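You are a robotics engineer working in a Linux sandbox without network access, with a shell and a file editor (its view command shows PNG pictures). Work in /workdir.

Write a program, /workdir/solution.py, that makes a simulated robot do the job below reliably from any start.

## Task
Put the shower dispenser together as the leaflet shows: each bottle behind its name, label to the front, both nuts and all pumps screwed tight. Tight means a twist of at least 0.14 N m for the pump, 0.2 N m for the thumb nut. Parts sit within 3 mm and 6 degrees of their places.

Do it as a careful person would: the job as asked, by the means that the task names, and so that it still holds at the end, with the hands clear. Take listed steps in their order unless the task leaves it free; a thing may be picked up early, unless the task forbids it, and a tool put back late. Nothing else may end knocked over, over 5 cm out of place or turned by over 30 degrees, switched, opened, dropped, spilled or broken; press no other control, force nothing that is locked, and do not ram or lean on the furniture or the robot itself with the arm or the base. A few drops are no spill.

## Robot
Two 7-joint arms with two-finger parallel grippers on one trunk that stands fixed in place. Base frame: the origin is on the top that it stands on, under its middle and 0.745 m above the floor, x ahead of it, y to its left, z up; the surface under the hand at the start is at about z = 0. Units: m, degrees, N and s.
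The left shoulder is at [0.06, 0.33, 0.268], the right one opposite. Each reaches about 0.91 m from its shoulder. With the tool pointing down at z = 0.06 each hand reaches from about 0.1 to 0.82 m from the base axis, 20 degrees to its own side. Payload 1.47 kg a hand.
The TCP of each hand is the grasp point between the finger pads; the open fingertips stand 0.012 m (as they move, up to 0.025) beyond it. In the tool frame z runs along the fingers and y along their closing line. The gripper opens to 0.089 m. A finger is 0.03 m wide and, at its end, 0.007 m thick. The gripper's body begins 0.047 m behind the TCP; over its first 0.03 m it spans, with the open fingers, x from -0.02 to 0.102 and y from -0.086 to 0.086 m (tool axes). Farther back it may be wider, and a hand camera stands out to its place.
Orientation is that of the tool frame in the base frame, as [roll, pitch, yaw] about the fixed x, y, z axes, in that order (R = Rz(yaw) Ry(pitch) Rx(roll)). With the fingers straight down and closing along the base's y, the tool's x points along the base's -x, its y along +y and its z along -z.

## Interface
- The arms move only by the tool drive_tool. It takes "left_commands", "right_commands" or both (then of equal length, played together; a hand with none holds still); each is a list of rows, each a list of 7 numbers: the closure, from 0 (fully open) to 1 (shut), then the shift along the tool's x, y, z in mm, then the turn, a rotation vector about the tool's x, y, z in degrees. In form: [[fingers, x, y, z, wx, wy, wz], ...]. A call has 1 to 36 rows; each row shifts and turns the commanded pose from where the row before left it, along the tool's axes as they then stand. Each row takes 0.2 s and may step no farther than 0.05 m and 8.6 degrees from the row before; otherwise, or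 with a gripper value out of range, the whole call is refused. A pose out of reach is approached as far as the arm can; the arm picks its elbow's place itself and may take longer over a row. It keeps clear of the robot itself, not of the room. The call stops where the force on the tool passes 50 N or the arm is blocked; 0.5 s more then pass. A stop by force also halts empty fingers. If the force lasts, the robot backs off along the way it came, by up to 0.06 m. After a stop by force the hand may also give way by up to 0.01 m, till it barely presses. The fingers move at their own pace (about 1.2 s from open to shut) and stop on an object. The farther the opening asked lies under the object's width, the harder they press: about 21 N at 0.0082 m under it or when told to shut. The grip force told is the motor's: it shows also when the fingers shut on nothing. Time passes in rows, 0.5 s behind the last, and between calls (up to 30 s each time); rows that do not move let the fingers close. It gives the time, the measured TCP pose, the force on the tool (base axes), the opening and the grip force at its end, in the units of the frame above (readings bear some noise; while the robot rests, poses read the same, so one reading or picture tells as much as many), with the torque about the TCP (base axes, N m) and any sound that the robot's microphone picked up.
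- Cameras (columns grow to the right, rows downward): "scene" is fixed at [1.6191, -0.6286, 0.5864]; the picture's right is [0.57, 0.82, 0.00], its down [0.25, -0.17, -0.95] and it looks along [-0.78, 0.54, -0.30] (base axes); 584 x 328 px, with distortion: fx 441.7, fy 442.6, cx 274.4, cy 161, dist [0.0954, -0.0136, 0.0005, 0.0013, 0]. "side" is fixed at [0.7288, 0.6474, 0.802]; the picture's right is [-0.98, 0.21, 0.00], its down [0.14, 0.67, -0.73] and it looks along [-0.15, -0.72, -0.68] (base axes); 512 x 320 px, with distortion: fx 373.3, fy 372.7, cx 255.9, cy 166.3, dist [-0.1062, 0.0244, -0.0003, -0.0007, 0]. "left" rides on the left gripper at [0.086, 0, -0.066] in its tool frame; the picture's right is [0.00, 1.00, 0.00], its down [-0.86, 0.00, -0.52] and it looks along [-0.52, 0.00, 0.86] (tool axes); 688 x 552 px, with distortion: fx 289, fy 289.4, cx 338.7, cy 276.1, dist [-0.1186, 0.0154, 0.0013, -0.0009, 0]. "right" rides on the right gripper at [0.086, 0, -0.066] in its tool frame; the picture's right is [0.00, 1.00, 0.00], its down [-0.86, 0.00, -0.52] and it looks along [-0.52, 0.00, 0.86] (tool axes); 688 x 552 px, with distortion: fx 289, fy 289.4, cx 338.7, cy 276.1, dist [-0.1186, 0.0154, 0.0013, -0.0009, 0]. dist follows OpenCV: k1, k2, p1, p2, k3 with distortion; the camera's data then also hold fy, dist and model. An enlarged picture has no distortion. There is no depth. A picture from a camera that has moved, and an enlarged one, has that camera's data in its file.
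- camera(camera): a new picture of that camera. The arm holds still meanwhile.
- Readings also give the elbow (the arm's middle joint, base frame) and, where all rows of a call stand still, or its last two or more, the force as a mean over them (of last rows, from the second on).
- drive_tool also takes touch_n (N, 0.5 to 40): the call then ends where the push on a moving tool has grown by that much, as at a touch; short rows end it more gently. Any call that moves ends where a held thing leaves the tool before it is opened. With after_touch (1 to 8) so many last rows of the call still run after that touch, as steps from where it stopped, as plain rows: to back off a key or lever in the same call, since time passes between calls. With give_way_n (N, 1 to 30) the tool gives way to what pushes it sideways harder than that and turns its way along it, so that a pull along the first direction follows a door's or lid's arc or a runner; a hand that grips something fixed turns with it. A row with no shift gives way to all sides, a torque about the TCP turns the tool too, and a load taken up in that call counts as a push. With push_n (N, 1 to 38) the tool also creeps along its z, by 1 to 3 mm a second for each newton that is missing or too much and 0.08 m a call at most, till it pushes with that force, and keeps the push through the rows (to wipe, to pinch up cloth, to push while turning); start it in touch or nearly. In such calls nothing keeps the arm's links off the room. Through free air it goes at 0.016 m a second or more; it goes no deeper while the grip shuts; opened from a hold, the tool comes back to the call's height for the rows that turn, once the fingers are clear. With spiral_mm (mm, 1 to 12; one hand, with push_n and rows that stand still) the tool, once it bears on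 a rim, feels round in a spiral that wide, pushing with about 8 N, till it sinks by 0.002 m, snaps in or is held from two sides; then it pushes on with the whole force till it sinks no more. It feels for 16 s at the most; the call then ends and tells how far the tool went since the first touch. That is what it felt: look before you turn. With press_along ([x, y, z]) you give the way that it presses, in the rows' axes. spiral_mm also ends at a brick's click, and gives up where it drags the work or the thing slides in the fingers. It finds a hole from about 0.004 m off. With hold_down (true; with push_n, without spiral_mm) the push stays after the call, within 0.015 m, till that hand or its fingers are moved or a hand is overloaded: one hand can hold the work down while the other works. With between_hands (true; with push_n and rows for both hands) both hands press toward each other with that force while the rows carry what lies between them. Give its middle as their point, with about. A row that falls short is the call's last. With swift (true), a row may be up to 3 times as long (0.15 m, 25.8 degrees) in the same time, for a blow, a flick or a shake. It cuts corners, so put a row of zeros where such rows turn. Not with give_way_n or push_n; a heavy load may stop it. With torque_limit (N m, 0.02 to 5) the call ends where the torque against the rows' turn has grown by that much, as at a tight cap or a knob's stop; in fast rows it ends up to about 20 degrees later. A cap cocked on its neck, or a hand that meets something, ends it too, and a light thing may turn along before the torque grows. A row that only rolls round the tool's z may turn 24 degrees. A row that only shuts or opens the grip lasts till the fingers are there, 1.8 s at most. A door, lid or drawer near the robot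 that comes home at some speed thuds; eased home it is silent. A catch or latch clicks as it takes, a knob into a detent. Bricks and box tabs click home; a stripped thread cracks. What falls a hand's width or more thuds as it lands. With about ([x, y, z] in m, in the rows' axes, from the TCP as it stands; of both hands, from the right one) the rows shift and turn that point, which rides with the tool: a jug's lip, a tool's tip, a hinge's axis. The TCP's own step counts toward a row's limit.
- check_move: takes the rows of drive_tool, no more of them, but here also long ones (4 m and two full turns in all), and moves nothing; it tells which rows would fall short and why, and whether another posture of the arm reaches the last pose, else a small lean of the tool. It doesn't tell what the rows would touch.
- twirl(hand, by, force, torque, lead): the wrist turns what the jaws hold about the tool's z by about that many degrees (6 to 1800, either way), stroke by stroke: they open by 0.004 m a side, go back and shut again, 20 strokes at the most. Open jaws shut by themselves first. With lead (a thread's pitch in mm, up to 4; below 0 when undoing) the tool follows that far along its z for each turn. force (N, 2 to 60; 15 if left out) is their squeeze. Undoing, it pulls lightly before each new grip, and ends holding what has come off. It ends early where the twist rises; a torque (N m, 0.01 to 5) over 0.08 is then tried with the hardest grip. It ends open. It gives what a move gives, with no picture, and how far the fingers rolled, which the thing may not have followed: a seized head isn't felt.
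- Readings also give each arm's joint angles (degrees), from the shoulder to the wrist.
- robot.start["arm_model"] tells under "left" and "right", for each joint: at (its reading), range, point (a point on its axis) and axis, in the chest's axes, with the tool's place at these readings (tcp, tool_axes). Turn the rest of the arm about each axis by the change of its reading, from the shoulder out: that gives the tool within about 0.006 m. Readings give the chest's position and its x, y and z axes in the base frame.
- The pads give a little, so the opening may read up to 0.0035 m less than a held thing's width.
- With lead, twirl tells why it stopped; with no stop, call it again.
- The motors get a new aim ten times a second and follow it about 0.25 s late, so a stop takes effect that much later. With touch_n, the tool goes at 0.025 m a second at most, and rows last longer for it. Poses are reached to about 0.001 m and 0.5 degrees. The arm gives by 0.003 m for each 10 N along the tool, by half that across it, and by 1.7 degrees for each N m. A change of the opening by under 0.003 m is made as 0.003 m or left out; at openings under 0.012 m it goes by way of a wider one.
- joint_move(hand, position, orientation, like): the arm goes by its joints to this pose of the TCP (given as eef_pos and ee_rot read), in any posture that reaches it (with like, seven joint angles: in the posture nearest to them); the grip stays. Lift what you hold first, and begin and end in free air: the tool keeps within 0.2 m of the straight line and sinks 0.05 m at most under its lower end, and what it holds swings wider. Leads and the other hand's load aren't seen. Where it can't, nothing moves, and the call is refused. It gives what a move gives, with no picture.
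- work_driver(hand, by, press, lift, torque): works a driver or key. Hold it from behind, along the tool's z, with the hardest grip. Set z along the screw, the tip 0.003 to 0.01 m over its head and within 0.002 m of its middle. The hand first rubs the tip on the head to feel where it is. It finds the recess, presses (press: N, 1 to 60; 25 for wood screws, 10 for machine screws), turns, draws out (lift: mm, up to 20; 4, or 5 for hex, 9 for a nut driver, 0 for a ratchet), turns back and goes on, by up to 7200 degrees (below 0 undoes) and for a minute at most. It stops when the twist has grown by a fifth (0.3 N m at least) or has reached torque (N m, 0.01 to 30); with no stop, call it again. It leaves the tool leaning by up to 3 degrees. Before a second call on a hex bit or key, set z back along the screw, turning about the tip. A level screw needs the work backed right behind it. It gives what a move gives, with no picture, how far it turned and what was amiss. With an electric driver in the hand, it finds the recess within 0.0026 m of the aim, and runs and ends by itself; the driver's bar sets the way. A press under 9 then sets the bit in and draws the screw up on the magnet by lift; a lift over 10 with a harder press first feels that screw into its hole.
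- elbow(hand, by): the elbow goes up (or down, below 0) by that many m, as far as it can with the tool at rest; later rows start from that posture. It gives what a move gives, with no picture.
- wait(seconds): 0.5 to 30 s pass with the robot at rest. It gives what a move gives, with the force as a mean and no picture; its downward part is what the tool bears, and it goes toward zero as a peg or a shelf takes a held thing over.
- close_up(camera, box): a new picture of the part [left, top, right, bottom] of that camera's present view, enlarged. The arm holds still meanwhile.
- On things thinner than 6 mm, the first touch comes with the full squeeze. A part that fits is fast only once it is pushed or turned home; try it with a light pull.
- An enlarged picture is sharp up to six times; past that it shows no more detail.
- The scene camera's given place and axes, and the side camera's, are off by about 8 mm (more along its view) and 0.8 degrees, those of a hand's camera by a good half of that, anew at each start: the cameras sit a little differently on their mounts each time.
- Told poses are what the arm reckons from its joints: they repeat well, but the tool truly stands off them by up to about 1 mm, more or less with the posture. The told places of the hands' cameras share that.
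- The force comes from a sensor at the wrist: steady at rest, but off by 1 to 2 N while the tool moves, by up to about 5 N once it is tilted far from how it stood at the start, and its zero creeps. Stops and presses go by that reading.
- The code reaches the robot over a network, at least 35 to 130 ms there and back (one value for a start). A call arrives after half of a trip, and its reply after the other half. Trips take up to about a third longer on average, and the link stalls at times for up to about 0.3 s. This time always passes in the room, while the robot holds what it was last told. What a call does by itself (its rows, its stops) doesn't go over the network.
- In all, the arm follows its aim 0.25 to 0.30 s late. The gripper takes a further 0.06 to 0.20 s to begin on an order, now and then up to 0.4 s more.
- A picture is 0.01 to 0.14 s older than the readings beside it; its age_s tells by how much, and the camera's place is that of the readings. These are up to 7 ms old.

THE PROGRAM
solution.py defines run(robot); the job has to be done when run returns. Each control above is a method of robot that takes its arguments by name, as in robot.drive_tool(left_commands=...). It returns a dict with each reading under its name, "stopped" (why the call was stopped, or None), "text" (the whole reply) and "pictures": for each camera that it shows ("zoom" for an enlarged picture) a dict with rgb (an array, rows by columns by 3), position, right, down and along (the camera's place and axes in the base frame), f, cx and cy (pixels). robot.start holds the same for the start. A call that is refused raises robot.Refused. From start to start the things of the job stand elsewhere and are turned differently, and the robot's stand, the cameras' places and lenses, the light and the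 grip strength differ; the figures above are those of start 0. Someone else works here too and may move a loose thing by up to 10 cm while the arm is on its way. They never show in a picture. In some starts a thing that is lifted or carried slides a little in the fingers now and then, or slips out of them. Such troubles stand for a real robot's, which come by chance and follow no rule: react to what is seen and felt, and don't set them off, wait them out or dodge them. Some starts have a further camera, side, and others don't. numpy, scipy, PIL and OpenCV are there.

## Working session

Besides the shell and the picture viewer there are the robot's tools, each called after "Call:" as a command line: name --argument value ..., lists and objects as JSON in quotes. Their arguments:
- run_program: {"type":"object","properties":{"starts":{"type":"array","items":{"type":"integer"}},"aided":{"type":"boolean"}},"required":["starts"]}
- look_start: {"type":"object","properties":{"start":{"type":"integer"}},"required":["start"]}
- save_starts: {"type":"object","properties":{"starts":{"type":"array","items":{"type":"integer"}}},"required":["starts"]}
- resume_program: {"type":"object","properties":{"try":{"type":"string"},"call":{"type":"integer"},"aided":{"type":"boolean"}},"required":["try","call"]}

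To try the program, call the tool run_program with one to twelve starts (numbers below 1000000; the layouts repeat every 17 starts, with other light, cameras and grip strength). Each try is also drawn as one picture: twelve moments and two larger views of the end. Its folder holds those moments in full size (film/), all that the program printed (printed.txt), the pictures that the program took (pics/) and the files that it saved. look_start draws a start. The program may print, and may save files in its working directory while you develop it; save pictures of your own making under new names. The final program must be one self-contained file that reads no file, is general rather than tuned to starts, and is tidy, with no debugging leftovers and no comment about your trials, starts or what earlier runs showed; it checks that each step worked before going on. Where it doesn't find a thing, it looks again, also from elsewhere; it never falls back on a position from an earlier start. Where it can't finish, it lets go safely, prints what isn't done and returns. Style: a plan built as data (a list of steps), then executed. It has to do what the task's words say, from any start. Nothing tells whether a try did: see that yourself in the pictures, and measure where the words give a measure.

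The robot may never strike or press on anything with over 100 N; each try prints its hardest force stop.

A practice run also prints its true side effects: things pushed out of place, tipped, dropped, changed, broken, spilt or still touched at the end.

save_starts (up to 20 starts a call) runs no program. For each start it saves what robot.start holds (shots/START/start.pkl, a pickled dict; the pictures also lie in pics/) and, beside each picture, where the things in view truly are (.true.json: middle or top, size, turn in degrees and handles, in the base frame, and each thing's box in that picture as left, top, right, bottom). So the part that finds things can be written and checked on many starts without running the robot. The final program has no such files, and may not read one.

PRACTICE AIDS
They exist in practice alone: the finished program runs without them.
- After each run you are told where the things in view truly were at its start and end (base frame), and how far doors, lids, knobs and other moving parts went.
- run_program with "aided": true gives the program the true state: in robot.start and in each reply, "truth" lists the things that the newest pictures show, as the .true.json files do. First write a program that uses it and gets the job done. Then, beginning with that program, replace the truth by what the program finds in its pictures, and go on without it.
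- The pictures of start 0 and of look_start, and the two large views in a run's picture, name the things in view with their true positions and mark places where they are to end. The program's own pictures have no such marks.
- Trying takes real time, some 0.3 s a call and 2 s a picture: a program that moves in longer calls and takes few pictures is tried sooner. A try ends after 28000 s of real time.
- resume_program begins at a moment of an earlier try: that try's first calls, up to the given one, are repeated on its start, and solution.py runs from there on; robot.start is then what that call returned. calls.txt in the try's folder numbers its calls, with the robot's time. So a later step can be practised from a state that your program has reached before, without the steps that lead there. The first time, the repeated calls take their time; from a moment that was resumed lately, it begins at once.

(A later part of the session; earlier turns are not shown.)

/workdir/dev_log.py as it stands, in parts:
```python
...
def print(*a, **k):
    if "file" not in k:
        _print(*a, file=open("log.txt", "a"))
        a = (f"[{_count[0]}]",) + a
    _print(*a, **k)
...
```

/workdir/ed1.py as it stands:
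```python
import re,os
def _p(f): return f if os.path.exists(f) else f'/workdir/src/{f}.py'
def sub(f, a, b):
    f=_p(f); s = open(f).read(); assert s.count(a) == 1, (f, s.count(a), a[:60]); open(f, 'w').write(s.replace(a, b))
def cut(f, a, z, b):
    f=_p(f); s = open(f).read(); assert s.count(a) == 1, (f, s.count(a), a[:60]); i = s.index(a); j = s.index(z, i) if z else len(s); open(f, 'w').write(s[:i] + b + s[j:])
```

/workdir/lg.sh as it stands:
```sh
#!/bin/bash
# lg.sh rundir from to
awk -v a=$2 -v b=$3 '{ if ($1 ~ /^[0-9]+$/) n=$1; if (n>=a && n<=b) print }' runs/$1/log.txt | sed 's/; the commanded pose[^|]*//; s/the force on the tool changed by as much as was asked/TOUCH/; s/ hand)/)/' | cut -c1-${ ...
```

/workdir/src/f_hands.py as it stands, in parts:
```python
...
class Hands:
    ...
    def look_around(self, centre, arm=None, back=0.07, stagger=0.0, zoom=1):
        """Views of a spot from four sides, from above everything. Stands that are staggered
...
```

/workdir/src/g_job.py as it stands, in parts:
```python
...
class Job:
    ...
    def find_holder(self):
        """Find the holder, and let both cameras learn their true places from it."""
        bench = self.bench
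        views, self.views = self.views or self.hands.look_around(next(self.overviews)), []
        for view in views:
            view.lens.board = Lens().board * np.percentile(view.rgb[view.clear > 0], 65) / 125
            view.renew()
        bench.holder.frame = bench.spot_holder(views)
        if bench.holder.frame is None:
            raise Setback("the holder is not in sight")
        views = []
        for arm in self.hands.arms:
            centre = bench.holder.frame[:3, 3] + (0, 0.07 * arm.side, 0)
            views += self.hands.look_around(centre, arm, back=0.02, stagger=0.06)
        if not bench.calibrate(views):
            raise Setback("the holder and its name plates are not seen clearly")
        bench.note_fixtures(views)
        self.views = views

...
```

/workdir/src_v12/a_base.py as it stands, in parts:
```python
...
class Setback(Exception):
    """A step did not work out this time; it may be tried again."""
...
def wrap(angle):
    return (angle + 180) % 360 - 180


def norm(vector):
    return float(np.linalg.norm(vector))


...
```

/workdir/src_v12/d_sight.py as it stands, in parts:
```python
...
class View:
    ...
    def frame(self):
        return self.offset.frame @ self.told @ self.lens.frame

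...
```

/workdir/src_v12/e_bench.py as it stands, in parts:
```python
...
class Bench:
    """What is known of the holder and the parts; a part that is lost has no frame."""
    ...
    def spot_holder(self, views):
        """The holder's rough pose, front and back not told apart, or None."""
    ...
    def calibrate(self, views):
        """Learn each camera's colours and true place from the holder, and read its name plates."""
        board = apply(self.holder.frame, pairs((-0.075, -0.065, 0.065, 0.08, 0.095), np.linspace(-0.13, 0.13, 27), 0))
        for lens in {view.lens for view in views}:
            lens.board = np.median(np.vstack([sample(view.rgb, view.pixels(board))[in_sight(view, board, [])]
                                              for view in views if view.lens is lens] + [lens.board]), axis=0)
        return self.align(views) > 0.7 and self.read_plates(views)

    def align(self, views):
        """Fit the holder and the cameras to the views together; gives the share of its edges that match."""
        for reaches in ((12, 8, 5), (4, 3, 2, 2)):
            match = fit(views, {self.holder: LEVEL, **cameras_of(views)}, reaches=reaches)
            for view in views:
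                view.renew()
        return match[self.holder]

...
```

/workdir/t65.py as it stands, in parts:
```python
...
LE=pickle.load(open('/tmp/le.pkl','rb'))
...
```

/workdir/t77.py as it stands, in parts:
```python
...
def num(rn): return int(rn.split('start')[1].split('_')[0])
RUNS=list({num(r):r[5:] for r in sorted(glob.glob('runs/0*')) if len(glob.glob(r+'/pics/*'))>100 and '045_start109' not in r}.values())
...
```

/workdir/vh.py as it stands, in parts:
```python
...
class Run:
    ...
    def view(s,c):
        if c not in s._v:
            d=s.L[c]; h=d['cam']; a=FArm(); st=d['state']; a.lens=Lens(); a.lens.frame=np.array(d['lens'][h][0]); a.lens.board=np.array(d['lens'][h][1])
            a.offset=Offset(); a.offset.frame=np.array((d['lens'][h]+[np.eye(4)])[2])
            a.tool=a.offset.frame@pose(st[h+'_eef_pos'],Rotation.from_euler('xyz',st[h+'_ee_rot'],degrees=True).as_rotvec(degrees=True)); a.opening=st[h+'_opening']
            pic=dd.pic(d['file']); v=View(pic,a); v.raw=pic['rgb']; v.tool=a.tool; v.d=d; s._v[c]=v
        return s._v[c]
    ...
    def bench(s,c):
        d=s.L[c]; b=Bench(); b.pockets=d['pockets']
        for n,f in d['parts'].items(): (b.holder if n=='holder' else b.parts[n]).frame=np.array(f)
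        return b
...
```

View /workdir/v/u.png

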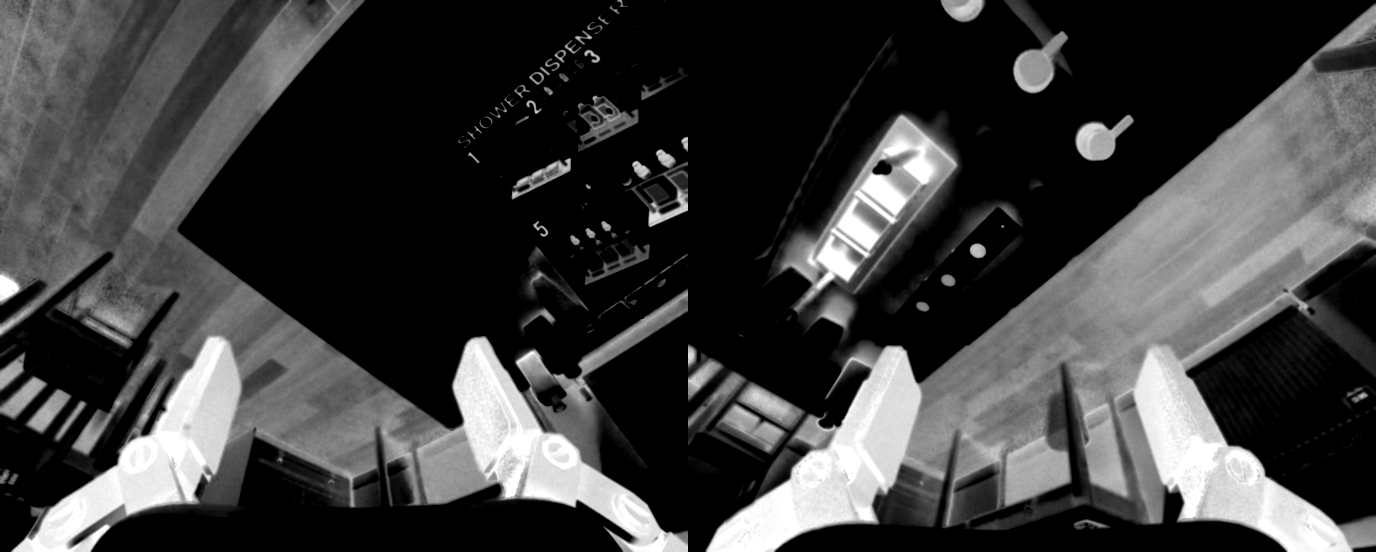

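```bash
cd /workdir && grep -h "# calibrate" runs/0[345]*/log.txt | awk '{print $6}' | sort | uniq -c; cat > t109.py <<'EOF'
from t77 import *
from t108 import start_views
for rn in RUNS[int(sys.argv[1])::2]:
    R=Run(rn); T=LE[num(rn)%17][0]; cs=[c for c in R.L if 'look_around' in R.L[c]['tag']][:8]; views=[R.view(c) for c in cs]
    L={}
    for v in views: v.lens,v.offset=L.setdefault(v.d['cam'],(v.lens,v.offset))
    B=Bench(); t0=time.process_time(); f=B.spot_holder(views); dt=time.process_time()-t0
    def e(f): d=err(f,T); return np.r_[d[:2],wrap(2*d[5])/2]
    e0=e(np.array(R.L[cs[0]]['parts']['holder'])) if 'holder' in R.L[cs[0]]['parts'] else None
    B.holder.frame=f; ok=f is not None and B.calibrate(views)
    print(rn,num(rn)%17,e0,None if f is None else e(f),ok,e(B.holder.frame) if ok else '',round(dt,1),flush=True)
EOF
(python3 t109.py 0 > v/a0.txt 2>&1 &  python3 t109.py 1 > v/a1.txt 2>&1; wait); cat v/a0.txt v/a1.txt | sort
```

```text
      1 0.23}
      1 0.25}
      1 0.59}
      1 0.87}
      2 0.88}
      4 0.89}
      5 0.91}
     11 0.92}
     13 0.93}
     23 0.94}
     32 0.95}
     15 0.96}
      6 0.9}
036_start19 2 [  0.6 -11.1   0.3] [10.2  2.9  0.1] True [-0.2  0.   0.2] 1.9
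036_start23 6 [ -6.6 -15.2   0.1] [-10.    3.1   0.1] True [-4.7  0.4  0.3] 2.1
036_start32 15 [ 1.5  0.4 -0.8] [ 2.6 -1.7 -0.4] True [ 1.3 -0.4 -0.2] 1.9
036_start4 4 [4.6 1.2 0.6] [ 3.1 -0.2  0.3] True [-0.5  0.5  0.2] 1.5
037_start47 13 [ 0.9  2.5 -0.3] [-2.7  1.4 -0.2] True [ 0.2 -0.1 -0. ] 1.5
037_start49 15 None [ 1.  2. -0.] True [ 1.1  0.7 -0. ] 1.8
037_start50 16 [-1.5 -2.  -0.5] [-6.5  4.7  0.1] True [ 0.4 -0.5 -0.1] 1.5
037_start51 0 [  2.6 -10.7  -0.3] [ 8.6 -2.7 -0.7] True [-0.3 -0.4 -0.1] 1.8
037_start52 1 [ 1.1 -3.1 -0.2] [-0.2  1.9 -0.4] True [-0.2  0.1 -0.2] 1.8
037_start53 2 [ 0.7  0.3 -0.4] [-1.2 -1.8 -0.3] True [-0.5  0.1  0. ] 2.0
037_start54 3 [ 2.7 -2.1  0. ] [ 0.7  5.2 -0.1] True [-0.8 -0.1 -0.3] 1.6
042_start55 4 [-2.1  3.3  0. ] [-2.3 -2.5  0.1] True [-0.6  0.7  0.2] 1.5
042_start57 6 [-6.  -1.4  0.1] [ 5.7 -0.1  0.1] True [-0.1 -1.   0.1] 1.8
042_start58 7 [ 5.5 -1.9  0.3] [0.5 5.4 0.1] True [-0.2  0.1 -0.1] 1.8
042_start59 8 [-2.1 -5.3  0.1] [-0.7 -5.4  0.2] True [ 0.4  0.8 -0. ] 1.8
042_start61 10 [ 1.1 -6.2 -0. ] [-0.4  4.7 -0.7] True [ 0.3  0.3 -0.3] 1.8
042_start62 11 [ 3.9  0.  -0.3] [-1.5  1.5  0.1] True [-0.1  0.2  0.1] 1.6
043_start64 13 [-5.3 -1.8 -0. ] [-4.3 -2.7  0. ] True [ 0.2  0.  -0.3] 1.2
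043_start66 15 [-0.6 -0.4  0.1] [3.3 1.6 0.2] True [0.8 0.3 0. ] 2.0
043_start69 1 [-2.   4.4 -0.1] [ 4.2 -3.6 -0. ] True [-0.2  0.4  0. ] 1.8
043_start78 10 [5.1 5.8 0.6] [-3.8  3.9  0.5] True [0.5 0.7 0.2] 1.7
044_start63 12 [-1.9  2.2  0.1] [ 0.1 -2.5  0.1] True [-0.2  0.2 -0.1] 1.8
044_start67 16 [278.3  -8.1  -0.1] [ 2.   6.3 -0.4] True [-0.   0.  -0.1] 1.2
044_start71 3 [-3.1  6.9 -0.7] [-7.9 -1.9 -0.4] True [-0.3  0.3 -0.4] 1.5
044_start77 9 [ 8.3  1.2 -0.5] [ 0.8  9.7 -0.2] True [-0.7  1.  -0.1] 1.3
044_start8 8 [-0.8 -1.7  0.5] [6.3 0.6 0.3] True [0.7 0.4 0.1] 1.6
045_start102 0 [-1.  -1.   0.2] [ 0.7 -3.2  0.3] True [-0.5 -0.   0.3] 1.3
045_start103 1 [ 1.6 -0.  -0.3] [-0.2  2.1 -0.5] True [ 0.   1.1 -0.3] 1.9
045_start104 2 [-5.4  4.2  0.2] [ 2.3 -3.1  0.2] True [-0.3  0.4  0.1] 1.3
045_start107 5 [ 1.8 -5.5 -0. ] [ 7.5  0.8 -0.3] True [-0.   0.3 -0. ] 1.5
045_start115 13 [ 0.  -2.7 -0.2] [ 1.9 -1.9 -0.3] True [-0.1  0.2 -0.3] 1.6
045_start116 14 [-0.5 -0.5 -0. ] [ 0.8 -1.5 -0.2] True [-0.2 -0.8 -0.1] 1.6
046_start108 6 [0.1 1.3 0.1] [-6.4 -3.3  0.3] True [-0.1 -0.9 -0.2] 1.7
046_start109 7 [-1.5 -0.5  0.2] [ 5.7 -0.7 -0.5] True [-0.3  0.3  0.1] 1.8
046_start110 8 [-6.5 -1.1  0.4] [-1.4 -9.2 -0.1] True [-0.4 -0.4  0.1] 1.6
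046_start111 9 [2.6 5.6 0.7] [ 4.9 -1.   0. ] True [-0.8  0.4  0. ] 2.0
046_start112 10 [-6.1 -5.5 -0.2] [ 1.2  6.1 -0.1] True [-0.3 -0.   0.1] 1.4
046_start113 11 [-1.   6.1 -0.2] [-6.2 -0.9 -0.2] True [-0.   0.9 -0. ] 1.2
046_start60 9 [-6.5 -0.7  0.7] [7.5 1.2 0.3] True [ 0.4 -0.7 -0. ] 2.2
047_start86 1 [-4.8 -8.2 -0.2] [-8.4  2.2 -0.5] True [-0.4 -0.1 -0. ] 1.3
047_start87 2 [-3.5 -3.1  0.2] [ 2.4 -4.5 -0.1] True [-0.5  0.2 -0.1] 1.7
047_start90 5 [-1.7 -3.1 -0.1] [ 0.2 -2.1 -0. ] True [-0.1  0.1 -0.1] 1.2
047_start91 6 [ 5.4 -2.3  0.4] [1.2 5.3 0.1] True [ 0.1 -0.4 -0.1] 2.0
047_start95 10 [-0.6 -1.8  0.2] [ 0.1 -0.8  0. ] True [-0.4 -0.1  0.1] 1.1
047_start96 11 [-5.7 -2.9 -0. ] [ 3.4 -3.3  0.2] True [ 0.4 -0.4 -0.1] 1.1
047_start99 14 [ 3.7 -2.3 -0.6] [-1.7 -2.4  0.4] True [-0.2 -0.2 -0. ] 1.0
048_start114 12 [ 1.6 -8.6 -0.2] [-1.9 11.  -0.6] True [ 0.1  0.2 -0.1] 2.1
048_start125 6 [ 0.9 -0.2 -0. ] [-1.1 -2.9 -0.1] True [-0.2 -0.9 -0.3] 1.9
048_start128 9 [-3.9 -0.1  0. ] [-0.9 -3.7  0.1] True [-0.4 -0.2 -0.1] 1.7
048_start129 10 [2.1 0.  0.4] [-1.4  1.  -0.1] True [ 0.3  0.5 -0. ] 1.3
048_start134 15 [-1.1 -3.5  0. ] [-1.   2.5  0.1] True [0.2 0.3 0.3] 1.8
048_start97 12 [ 4.6 -1.4  0.1] [ 5.1 -1.   0.2] True [-0.2 -0.2 -0.2] 1.3
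049_start11 11 [ 2.2  1.3 -0.1] [-0.2 -0.9 -0.3] True [-0.2 -0.3 -0.1] 1.8
049_start122 3 [ 2.5  4.4 -0.2] [-4.  -0.6 -0.4] True [-0.3  0.1  0. ] 1.4
049_start131 12 [6.1 5.4 0.1] [-2.6 -6.4  0.1] True [-0.3 -0.2 -0.2] 1.4
049_start29 12 [ 4.6 -7.8  0.3] [-4.  5.  0.] True [ 0.6  0.1 -0.2] 2.2
049_start48 14 [-4.6 -0.3  0. ] [-1.4  0.3 -0. ] True [0.  0.5 0. ] 1.6
049_start56 5 [-0.3 -4.5  0.2] [ 0.9  4.9 -0.1] True [ 0.3  0.8 -0. ] 1.9
050_start38 4 [  4.6 -10.1  -0.2] [ 6.7  5.7 -0.6] True [-0.8  0.4  0.1] 1.6
050_start39 5 [-3.7 -0.2 -0.3] [ 7.6 -1.4 -0.4] True [ 0.5  0.3 -0. ] 2.0
050_start41 7 [ 4.3 -2.6 -0. ] [-1.5  5.7  0.2] True [0.5 0.5 0.2] 1.5
050_start42 8 [-3.2 -0.1 -0.1] [ 4.9  0.9 -0.1] True [ 0.   0.4 -0. ] 1.5
050_start44 10 [-0.4  0.  -0.3] [-1.3 -0.7 -0.3] True [-0.5 -0.4 -0.1] 1.8
051_start43 9 [-5.8  4.   0.3] [-5.  -5.4  0.1] True [-0.4 -1.7  0. ] 2.0
051_start45 11 [-2.  -2.3  0.7] [ 0.3 -1.1 -0. ] True [-0.2 -0.2 -0.1] 1.9
051_start65 14 [ 2.4 -2.3  0.2] [ 3.9 -1.1  0. ] True [ 0.5 -0.3 -0.1] 1.6
051_start68 0 [-1.   7.8  0.2] [-0.6 -1.1 -0. ] True [-0.1 -0.1  0.1] 1.7
051_start74 6 [-6.1  3.8  0.4] [-2.2 -2.2  0.1] True [-0.8 -0.1 -0.2] 2.0
051_start83 15 [ 2.4 -5.7  0.3] [-3.   1.2  0.3] True [0.4 0.6 0.4] 1.9
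052_start140 4 [ 0.3 -3.8 -0.3] [ 3.2  1.9 -0.6] True [0.3 0.4 0. ] 1.6
052_start141 5 [-1.1  4.4  0.3] [-0.5 -0.  -0.5] True [0.3 0.9 0.1] 1.7
052_start142 6 [ 3.2 -4.7 -0.2] [ 1.4 -1.1  0.3] True [ 1.2 -0.3 -0.2] 2.2
052_start143 7 [0.2 0.5 0.1] [ 0.4 -0.9  0.1] True [ 0.6  0.2 -0. ] 1.4
052_start145 9 [-2.4 -4.5 -0.1] [-3.5  3.1 -0.3] True [-0.7 -0.1 -0.1] 2.1
052_start148 12 [-0.1  3.9  0.1] [-3.5 -6.6  0.4] True [-0.5 -0.6 -0.2] 1.7
052_start150 14 [2.  7.6 0. ] [-3.1 -4.3  0.1] True [-0.1 -0.  -0.1] 1.5
052_start151 15 [ 2.  73.   0.1] [-1.5  0.1 -0.2] True [ 1.7 -0.   0.3] 1.6
```

```bash
cd /workdir && cat > e27.py <<'EOF'
from ed1 import *
sub('g_job','''        bench.holder.frame = bench.spot_holder(views)
        if bench.holder.frame is None:
            raise Setback("the holder is not in sight")
        views = []
        for arm in self.hands.arms:
            centre = bench.holder.frame[:3, 3] + (0, 0.07 * arm.side, 0)
            views += self.hands.look_around(centre, arm, back=0.02, stagger=0.06)
        if not bench.calibrate(views):
''','''        rough, views = bench.spot_holder(views), []
        if rough is None:
            raise Setback("the holder is not in sight")
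        for arm in self.hands.arms:
            arm.lens.frame, arm.offset.frame = np.eye(4), np.eye(4)
            views += self.hands.look_around(rough[:3, 3] + (0, 0.07 * arm.side, 0), arm, back=0.02, stagger=0.06)
        bench.holder.frame = bench.spot_holder(views)
        if bench.holder.frame is None or norm((bench.holder.frame - rough)[:3, 3]) > 0.04:
            raise Setback("the holder is not where it seemed to be")
        if not bench.calibrate(views):
''')
sub('e_bench','self.align(views) > 0.7 and','self.align(views) > 0.75 and')
EOF
python3 e27.py; ./lg.sh 052_start148 180 235 230 | grep -v " joint "; ./lg.sh 052_start145 186 240 200 | grep -v " joint "
```

```text
180 400 l drive 25  [0.3275, -0.0472, 0.1579] [-180.0, 0.2, 3.9] F [0.6, -0.2, -0.2] M [0.07, 0.0, 0.31] op 0.0252 27.5 j [30, 25, -2, 60] 
181 401 l drive 1  [0.3265, -0.0469, 0.1577] [180.0, 0.2, 3.3] F [0.4, 0.1, -0.6] M [-0.02, 0.07, 0.01] op 0.036 0.0 j [30, 25, -2, 59] 
182 403 l drive 4  [0.3264, -0.0466, 0.2185] [179.9, 0.1, 3.3] F [0.4, 0.2, -0.4] M [-0.04, 0.06, 0.01] op 0.036 0.2 j [30, 25, 1, 58] 
183 camera left check<screw
  # follow_holder holder None {'holder': 0.93} [0.3, 0.2, -0.0, 0.0, -0.0, 0.0]
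  # recheck thumb nut 1 0.75 {'thumb nut 1': 0.75} [-0.6, -0.8, -0.1, 0.0, 0.0, 0.0]
  # turned 2238
  # STEP set thumb nut 2 on its thread
184 405 l drive 5 {'swift': 1.0} [0.3265, -0.0468, 0.3204] [180.0, 0.2, 3.3] F [0.5, 0.2, -0.7] M [-0.02, 0.1, 0.01] op 0.0413 0.1 j [29, 25, 2, 57] 
186 411 l drive 8  [0.5855, 0.1334, 0.1107] [180.0, -0.3, -97.8] F [0.3, -0.1, -0.5] M [0.01, 0.07, 0.01] op 0.0413 0.0 j [17, 4, -2, -76] 
187 camera left take<fit_part
  # recheck thumb nut 2 0.9 {'thumb nut 2': 0.9} [0.5, -0.1, -0.0, 0.0, 0.0, 0.9]
188 412 l drive 2  [0.5861, 0.1335, 0.1053] [180.0, -0.3, -96.8] F [0.2, 0.2, -0.6] M [-0.03, 0.04, 0.0] op 0.0413 0.1 j [17, 4, -2, -75] 
189 416 l drive 15 {'touch_n': 5.0} [0.5866, 0.1337, 0.0357] [-179.9, 0.2, -96.7] F [0.5, 0.2, -0.5] M [-0.04, 0.08, 0.01] op 0.0413 0.0 j [19, 2, -2, -75] 
190 417 l drive 1  [0.5866, 0.1337, 0.0357] [-179.9, 0.2, -96.7] F [0.4, 0.2, -0.4] M [-0.04, 0.07, 0.01] op 0.0 16.1 j [19, 2, -2, -75] 
set thumb nut 2 on its thread: the fingers did not close on the thumb nut 2
191 418 l drive 1  [0.5867, 0.1337, 0.0356] [-179.9, 0.2, -96.7] F [0.5, 0.2, -0.7] M [-0.04, 0.08, 0.02] op 0.014 0.2 j [19, 2, -2, -75] 
192 420 l drive 5  [0.5858, 0.1334, 0.0962] [-179.8, 0.2, -96.7] F [0.4, 0.2, -0.8] M [-0.03, 0.07, 0.01] op 0.014 0.1 j [19, 2, -2, -75] 
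  # STEP set thumb nut 2 on its thread
193 422 l drive 8 {'swift': 1.0} [0.5227, 0.105, 0.3201] [-179.8, -0.1, -160.9] F [0.4, 0.3, -0.8] M [-0.05, 0.05, 0.01] op 0.0884 0.1 j [15, 12, -1, -134] 
194 camera left look_from<look_around
195 424 l drive 2 {'swift': 1.0} [0.5227, 0.1051, 0.32] [-179.8, -0.1, -160.8] F [0.5, 0.3, -0.7] M [-0.04, 0.07, 0.0] op 0.0884 0.0 j [15, 12, -1, -134] 
197 camera left look_from<look_around
198 427 l drive 3 {'swift': 1.0} [0.6157, 0.0707, 0.3206] [180.0, 0.0, -69.8] F [0.4, 0.1, -1.0] M [-0.02, 0.07, 0.01] op 0.0884 0.0 j [24, 2, -1, -44] 
200 camera left look_from<look_around
201 431 l drive 2 {'swift': 1.0} [0.6496, 0.1635, 0.3201] [-179.9, 0.1, 29.1] F [0.4, 0.0, -0.9] M [-0.01, 0.07, 0.02] op 0.0884 0.1 j [18, -4, 2, 44] 
203 camera left look_from<look_around
  # find thumb nut 2 True {'thumb nut 2': 0.97} ('at', [107.5, 166.2, 0.0, -0.0, 0.0, 42.5])
204 437 l drive 3 {'swift': 1.0} [0.5569, 0.1982, 0.321] [-180.0, -0.1, 120.0] F [0.5, 0.1, -0.7] M [-0.02, 0.08, 0.02] op 0.0884 0.1 j [18, -3, 0, 135] 
206 camera left look_from<look_around
207 close_up left look_from<look_around
208 440 l drive 2 {'swift': 1.0} [0.5711, 0.174, 0.3201] [180.0, -0.1, 118.1] F [0.1, 0.4, -0.8] M [-0.06, 0.02, 0.01] op 0.0884 0.0 j [19, -2, 0, 135] 
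210 camera left look_from<look_around
211 close_up left look_from<look_around
212 443 l drive 2 {'swift': 1.0} [0.6617, 0.1282, 0.3203] [-179.9, 0.1, 26.5] F [0.5, 0.4, -0.9] M [-0.06, 0.08, 0.01] op 0.0884 0.1 j [19, 0, 0, 45] 
214 camera left look_from<look_around
215 close_up left look_from<look_around
216 448 l drive 3 {'swift': 1.0} [0.6064, 0.0073, 0.3198] [180.0, -0.1, -75.5] F [0.4, 0.3, -1.1] M [-0.05, 0.07, 0.01] op 0.0884 0.1 j [29, 4, -2, -44] 
218 camera left look_from<look_around
219 close_up left look_from<look_around
  # find thumb nut 2 True {'thumb nut 2': 0.76} [0.1, 0.3, 1.4, -0.0, 0.0, 1.8]
  # recheck pump 2 0.93 {'pump 2': 0.93} [0.0, -0.1, -0.0, 0.0, -0.0, 0.4]
  # recheck pump 3 0.91 {'pump 3': 0.91} [0.1, -0.1, -0.1, -0.0, -0.0, 0.6]
220 454 l drive 3 {'swift': 1.0} [0.5126, 0.0455, 0.32] [-179.7, 0.1, -166.9] F [0.2, 0.2, -0.7] M [-0.04, 0.05, 0.01] op 0.042 0.0 j [30, 3, 0, -134] 
222 460 l drive 8  [0.6053, 0.0804, 0.1111] [-179.9, 0.0, -16.0] F [0.2, 0.1, -0.8] M [-0.01, 0.04, 0.01] op 0.042 0.0 j [24, 0, 0, 9] 
223 camera left take<fit_part
  # recheck thumb nut 2 0.82 {'thumb nut 2': 0.82} [1.5, -0.4, -0.0, 0.0, 0.0, 1.0]
224 461 l drive 2  [0.6077, 0.0795, 0.1063] [-179.9, -0.1, -14.8] F [0.4, 0.1, -0.9] M [-0.01, 0.05, 0.01] op 0.042 0.1 j [24, 0, 0, 10] 
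225 465 l drive 15 {'touch_n': 5.0} [0.607, 0.0795, 0.036] [-179.9, -0.1, -14.8] F [0.4, 0.1, -0.8] M [-0.02, 0.06, 0.02] op 0.042 0.1 j [24, 0, 0, 10] 
226 467 l drive 1  [0.607, 0.0796, 0.036] [-179.9, -0.1, -14.7] F [0.4, 0.4, -0.7] M [-0.05, 0.06, 0.02] op 0.0252 27.9 j [24, 0, 0, 10] 
227 468 l drive 4  [0.6073, 0.0795, 0.0664] [-179.9, -0.1, -14.8] F [0.3, 0.5, -1.3] M [-0.07, 0.05, 0.01] op 0.0252 27.5 j [24, 0, 0, 10] 
228 471 l drive 11  [0.4991, 0.1257, 0.1939] [179.8, 0.1, -24.6] F [0.2, 0.4, -1.4] M [-0.06, 0.04, 0.01] op 0.0252 28.0 j [22, 2, 0, 0] 
229 camera left look_at_load<seat
  # in_fingers thumb nut 2 None {'thumb nut 2': 0.15} [-0.9, 0.2, -1.6, -0.1, -0.6, -0.0]
  # follow_holder holder None {'holder': 0.96} [-0.5, -0.4, -0.0, 0.0, 0.0, 0.0]
230 472 l drive 2  [0.4991, 0.126, 0.1782] [179.7, 0.6, -24.6] F [0.3, 0.4, -1.3] M [-0.06, 0.05, 0.02] op 0.0252 27.8 j [22, 2, 0, 0] 
231 474 l drive 7 {'touch_n': 3.0} [0.499, 0.1254, 0.1646] [179.8, 0.5, -24.6] F [0.0, 0.2, -0.4] M [-0.04, 0.03, 0.02] op 0.0252 27.6 j [22, 2, 0, 0] stopped in row 7 (left): TOUCH
232 476 l drive 1  [0.499, 0.1254, 0.1645] [179.8, 0.5, -24.6] F [0.1, 0.4, -0.9] M [-0.05, 0.02, 0.02] op 0.036 0.1 j [22, 2, 0, 0] 
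233 477 l drive 3  [0.4991, 0.1257, 0.2245] [179.8, 0.5, -24.6] F [0.1, 0.1, -1.0] M [-0.01, 0.03, 0.02] op 0.036 0.0 j [22, 3, 0, 0] 
234 camera left check<fit_part
  # follow_holder holder None {'holder': 0.96} [-0.1, 0.0, -0.0, 0.0, 0.0, 0.1]
  # recheck thumb nut 2 0.93 {'thumb nut 2': 0.93} [0.2, -0.0, -0.5, 0.0, -0.0, 0.0]
  # STEP screw thumb nut 2 tight
235 480 l drive 11 {'swift': 1.0} [0.499, 0.1257, 0.2191] [179.9, -0.2, 110.1] F [0.2, 0.0, -1.0] M [0.0, 0.03, 0.02] op 0.036 0.1 j [25, 0, 0, 135] 
187 422 l drive 8  [0.5196, 0.2095, 0.1113] [179.6, -0.2, -55.0] F [-0.2, -0.1, -0.1] M [0.0, -0.03, 0.01] op 0.0421 0.1 j [14, 0, 0, -41] 
188 camera left take<fit_part
  # recheck thumb nut 2 0.87 {'thumb nut 2': 0.87} [0.1, 0.2, -0.0, 0.0, -0.0, 1.5]
189 423 l drive 2  [0.5194, 0.2093, 0.1059] [180.0, 0.2, -54.0] F [-0.1, -0.1, 0.0] M [0.01, -0.02, 0.01] op 0.0421 0.1 j [14, 0, 0, -39] 
190 427 l drive 16 {'touch_n': 5.0} [0.5197, 0.2092, 0.0355] [180.0, 0.2, -54.0] F [-0.2, -0.2, -0.1] M [0.02, -0.03, 0.02] op 0.0421 0.1 j [14, 0, 0, -39] 
191 428 l drive 1  [0.5195, 0.2093, 0.0353] [180.0, 0.2, -54.0] F [-0.1, -0.3, 0.0] M [0.0, -0.04, 0.01] op 0.0257 23.7 j [14, 0, 0, -39] 
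192 430 l drive 4  [0.5202, 0.2095, 0.0664] [180.0, 0.1, -54.0] F [-0.1, 0.0, -0.5] M [-0.01, -0.01, 0.02] op 0.0257 23.8 j [14, 1, 0, -39] 
NOTE heard: thud | stopped in row 6 (left): the held thing left the tool
193 432 l drive 11  [0.514, 0.203, 0.1729] [-179.9, 0.0, -51.2] F [0.1, -0.1, 0.0] M [0.0, 0.0, 0.01] op 0.0 18.7 j [14, 1, 0, -35] heard: thud | stopped in row 6 (left): the held thing left the tool
set thumb nut 2 on its thread: the left hand did not arrive (stopped in row 6 (left): the held thing left the tool
194 433 l drive 1  [0.5142, 0.2032, 0.1727] [-179.9, 0.0, -51.1] F [0.1, -0.1, -0.2] M [0.0, 0.01, 0.0] op 0.014 0.2 j [14, 1, 0, -35] 
195 435 l drive 5  [0.5138, 0.2035, 0.2329] [-179.9, 0.0, -51.1] F [0.1, -0.2, -0.2] M [0.01, 0.01, 0.0] op 0.014 0.1 j [14, 1, 0, -36] 
  # STEP set thumb nut 2 on its thread
196 437 l drive 9 {'swift': 1.0} [0.4536, 0.1684, 0.3201] [180.0, 0.1, -157.2] F [-0.1, -0.2, 0.2] M [0.02, -0.01, 0.0] op 0.0885 0.1 j [21, 1, 0, -135] 
197 camera left look_from<look_around
198 438 l drive 2 {'swift': 1.0} [0.4536, 0.1683, 0.32] [180.0, 0.1, -157.2] F [-0.1, -0.1, 0.1] M [0.0, -0.01, 0.01] op 0.0885 0.1 j [21, 1, 0, -135] 
200 camera left look_from<look_around
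201 442 l drive 3 {'swift': 1.0} [0.5484, 0.1419, 0.32] [179.9, -0.1, -66.1] F [-0.1, -0.1, -0.3] M [0.0, -0.02, 0.01] op 0.0885 0.1 j [19, 2, 0, -45] 
203 camera left look_from<look_around
204 446 l drive 3 {'swift': 1.0} [0.5749, 0.2371, 0.3199] [-179.9, -0.2, 34.9] F [-0.2, -0.3, -0.1] M [0.03, -0.04, 0.01] op 0.0885 0.1 j [11, -1, 0, 45] 
206 camera left look_from<look_around
  # find thumb nut 2 True {'thumb nut 2': 0.97} ('at', [59.5, 195.5, -0.0, -0.0, 0.0, -1.2])
207 452 l drive 3 {'swift': 1.0} [0.4801, 0.2636, 0.3198] [-179.9, 0.1, 126.1] F [-0.2, -0.1, -0.1] M [0.0, -0.03, 0.01] op 0.0885 0.0 j [-2, 10, 2, 133] 
209 camera left look_from<look_around
210 close_up left look_from<look_around
211 454 l drive 3 {'swift': 1.0} [0.4727, 0.3002, 0.3203] [-180.0, 0.2, 130.9] F [0.0, -0.1, -0.2] M [0.01, 0.0, 0.01] op 0.0885 0.0 j [-4, 7, 2, 134] 
213 camera left look_from<look_around
214 close_up left look_from<look_around
215 458 l drive 3 {'swift': 1.0} [0.6095, 0.2663, 0.32] [180.0, 0.0, 38.4] F [-0.2, -0.2, 0.0] M [0.02, -0.03, 0.02] op 0.0885 0.1 j [6, 1, 0, 45] 
217 camera left look_from<look_around
218 close_up left look_from<look_around
219 462 l drive 2 {'swift': 1.0} [0.5759, 0.1287, 0.3201] [-179.9, 0.0, -66.1] F [0.1, -0.1, 0.1] M [0.0, 0.02, 0.01] op 0.0885 0.0 j [19, 3, -1, -44] 
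221 camera left look_from<look_around
222 close_up left look_from<look_around
  # find thumb nut 2 True {'thumb nut 2': 0.68} [0.3, 0.2, 0.4, -0.0, -0.0, -0.6]
  # recheck pump 1 0.96 {'pump 1': 0.96} [-0.1, -0.2, 0.1, 0.0, -0.0, -0.2]
  # recheck pump 2 0.96 {'pump 2': 0.96} [-0.1, -0.2, 0.1, 0.0, -0.0, 0.0]
  # recheck pump 3 0.91 {'pump 3': 0.91} [-0.1, -0.0, 0.0, -0.0, -0.0, 0.4]
223 469 l drive 2 {'swift': 1.0} [0.4385, 0.1623, 0.3199] [-180.0, 0.2, -158.8] F [0.1, -0.4, 0.0] M [0.05, 0.01, 0.02] op 0.0421 0.1 j [31, -6, -2, -134] 
225 473 l drive 8  [0.5239, 0.1976, 0.1122] [179.8, 9.8, -91.8] F [0.0, -0.1, 0.0] M [0.01, -0.01, 0.02] op 0.0421 0.0 j [24, -4, -11, -65] 
226 camera left take<fit_part
  # recheck thumb nut 2 0.92 {'thumb nut 2': 0.92} [-0.3, -0.2, -0.0, -0.0, -0.0, 0.2]
227 474 l drive 2  [0.5236, 0.1984, 0.1076] [179.8, 9.8, -91.8] F [-0.1, -0.1, -0.1] M [0.0, -0.03, 0.01] op 0.0421 0.1 j [24, -4, -11, -65] 
228 478 l drive 16 {'touch_n': 5.0} [0.524, 0.2101, 0.038] [179.8, 9.8, -91.8] F [-0.3, -0.1, -0.3] M [0.02, -0.05, 0.02] op 0.0421 0.1 j [22, -5, -12, -64] 
229 479 l drive 1  [0.5239, 0.21, 0.0381] [179.8, 9.8, -91.8] F [-0.2, -0.2, -0.2] M [0.02, -0.03, 0.01] op 0.0257 23.8 j [22, -5, -12, -64] 
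230 481 l drive 4  [0.5247, 0.2099, 0.0682] [179.8, 9.8, -91.8] F [-0.3, -0.3, -0.5] M [0.04, -0.05, 0.01] op 0.0257 23.9 j [22, -4, -12, -65] 
231 484 l drive 14  [0.468, 0.1391, 0.197] [-180.0, 9.7, -25.3] F [0.2, -0.1, -0.9] M [0.01, 0.01, 0.0] op 0.0254 23.8 j [28, -2, 0, 0] 
232 camera left look_at_load<seat
  # in_fingers thumb nut 2 None {'thumb nut 2': 0.14} [-0.5, -0.4, -4.2, -0.1, -0.0, 0.0]
  # follow_holder holder None {'holder': 0.93} [-0.7, 0.2, -0.0, 0.0, 0.0, -0.1]
233 486 l drive 2  [0.4674, 0.1402, 0.1842] [-180.0, 9.7, -25.3] F [0.0, -0.1, -0.6] M [0.01, -0.02, 0.0] op 0.0254 23.7 j [27, -2, 0, 0] 
234 488 l drive 7 {'touch_n': 3.0} [0.4683, 0.1399, 0.1705] [-180.0, 9.7, -25.3] F [0.5, -0.5, 0.5] M [0.03, 0.0, 0.0] op 0.0254 23.6 j [27, -2, 0, -1] stopped in row 7 (left): TOUCH
235 489 l drive 1  [0.4684, 0.1398, 0.1705] [179.8, 10.2, -25.4] F [0.4, -0.2, -0.1] M [0.02, 0.03, 0.01] op 0.0363 0.1 j [27, -2, 0, -1] 
236 490 l drive 3  [0.4767, 0.1362, 0.2305] [179.8, 10.2, -25.4] F [0.1, -0.3, -0.4] M [0.02, -0.02, 0.0] op 0.0363 0.0 j [27, -2, 0, -1] 
237 camera left check<fit_part
  # follow_holder holder None {'holder': 0.94} [-0.2, -0.0, -0.0, 0.0, 0.0, 0.0]
  # recheck thumb nut 2 0.64 {'thumb nut 2': 0.64} [0.0, -0.4, -0.2, -0.0, 0.0, -0.0]
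  # STEP screw thumb nut 2 tight
238 493 l drive 12 {'swift': 1.0} [0.4642, 0.1406, 0.2195] [-180.0, 0.2, 110.1] F [0.2, -0.3, -0.2] M [0.03, 0.02, 0.01] op 0.0363 0.0 j [25, 0, 0, 135] 
239 camera left screw<go
  # recheck thumb nut 2 0.77 {'thumb nut 2': 0.77} [0.6, 0.3, 0.0, 0.0, 0.0, -0.0]
240 494 l drive 3 {'swift': 1.0} [0.4638, 0.1415, 0.2063] [-180.0, 0.2, 110.1] F [-0.1, -0.5, -0.1] M [0.05, -0.01, 0.01] op 0.0363 0.1 j [25, 0, 0, 135] 
```

```bash
cd /workdir && awk 'length>120 {print FILENAME":"FNR": "$0}' src/*.py; grep -n "#" src/*.py | grep -v -- "-----"
```

```text
src/b_arm.py:89:         return (SHOULDER[self.name] + np.linspace(self.elbow(tool), self.wrist(tool), 8)[:, None] + girth).reshape(-1, 3)
src/d_sight.py:75: BAR_HOLES = [ring(0.014, BAR_THICK) + (0, y, 0) for y in POCKET_YS] + [ring(0.0036, BAR_THICK) + (0, y, 0) for y in POST_YS]
src/d_sight.py:133:         self.hand = [apply(inverse(self.offset.frame @ self.told) @ arm.tool, piece) for piece in hand_pieces(arm.opening)]
src/d_sight.py:226:     change = sample(view.rgb, across(rough[:, None] + close - 0.7)) - sample(view.rgb, across(rough[:, None] + close + 0.7))
src/d_sight.py:254:         self.rates = {part: by_part, view.offset: -by_part, view.lens: -np.c_[slope, np.radians(np.cross(local, slope))]}
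src/d_sight.py:295:     matched = {part: np.concatenate([edges[view, part].weight * (np.abs(edges[view, part].miss) < 1.3) for view in views])
src/d_sight.py:328:     """For each point, the share of the views in which it lies on this colour, or on a gap in it under so many pixels."""
src/e_bench.py:130:         return self.fixtures + [box for part in self.scene if part is not without for box in solids(part.kind, part.frame)]
src/e_bench.py:166:             plates = [apply(frame, block((0.0315, y - 0.024, 0.018), (0.0315, y + 0.024, 0.026), 0.004)) for y in POCKET_YS]
src/e_bench.py:181:         for leaflet.frame in candidates(views, leaflet, spots, yaws(10, tip=-LEAFLET_LEAN), (0.015, 0.015, 0, 0, 0, 4), 3):
src/e_bench.py:185:         self.fixtures = [Box(frame, (-1, -1, -0.1), (1, 1, -BOARD_TOP)), Box(frame, (-0.1, -0.36, -0.1), (0.19, 0.36, 0))]
src/e_bench.py:186:         self.fixtures += self.leaflet or [Box(frame, (-0.5, -0.27, 0), (x, 0.4, z)) for x, z in ((-0.125, 0.2), (-0.19, 0.28))]
src/f_hands.py:85:     """Holds for shifting the bar: across an end, or by the strip beside a hole, with a fingertip's corner in that hole."""
src/f_hands.py:98:     """Holds for shifting a nut. The leading corners of the pads reach close to a wall, and a little way under a shelf."""
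src/f_hands.py:199:         by_joints |= not load and (arm.strayed or start[2, 3] > LOOKING_HEIGHT - 0.01 or norm((target - start)[:2, 3]) > 0.15)
src/f_hands.py:239:             views += self.look_from([(arm, arm.within_reach(tool_pose(stand, arm.azimuth(stand) + turn)))], centre, zoom)
src/f_hands.py:396:         arm.drive(arm.rows_through([axis @ pose(turn=(0, 0, 24)) @ inverse(axis) @ arm.aim], 0.02, 15), torque_limit=0.1)
src/g_job.py:113:         """A grasp that takes the part to its goal. If it is hemmed in or has fallen, it is first shifted or stood up."""
src/g_job.py:259:         """Look the finished work over: the bottles from the front, where the bar does not hide them, the rest all round."""
src/b_arm.py:111:            # The readings scatter about the aim, so they correct it only in part.
src/d_sight.py:99:# Hues as (red - green, green - blue) over brightness, in light that makes the work board grey.
src/d_sight.py:306:# For each kind: points inside it, which show its colour from every side, and points round it.
src/d_sight.py:357:        # Its label may cover its heart.
src/d_sight.py:364:    # What only few of the views show may as well be something farther off.
src/e_bench.py:27:# The ways in which each kind comes to rest, the proper one first: its heart's height over the board, and its turns.
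src/f_hands.py:28:# Further places by which a lying part can be shifted, each with the width there.
src/f_hands.py:37:# Where the hand passes, as steps back along the fingers and up from its grip.
src/f_hands.py:55:        # A pump that leans on something is taken with the near ends of the pads.
src/f_hands.py:163:        # The obstacles' boxes are oversize; as a last resort a hand that feels its way may cut into them this far.
src/f_hands.py:208:            # The arm keeps clear of the robot by itself, so that counts for less.
src/f_hands.py:287:                # One hold cannot turn a nut right over, so it is first laid on its side.
src/g_job.py:284:# A fit that has no edges or no views to go by ends in a ValueError.
```

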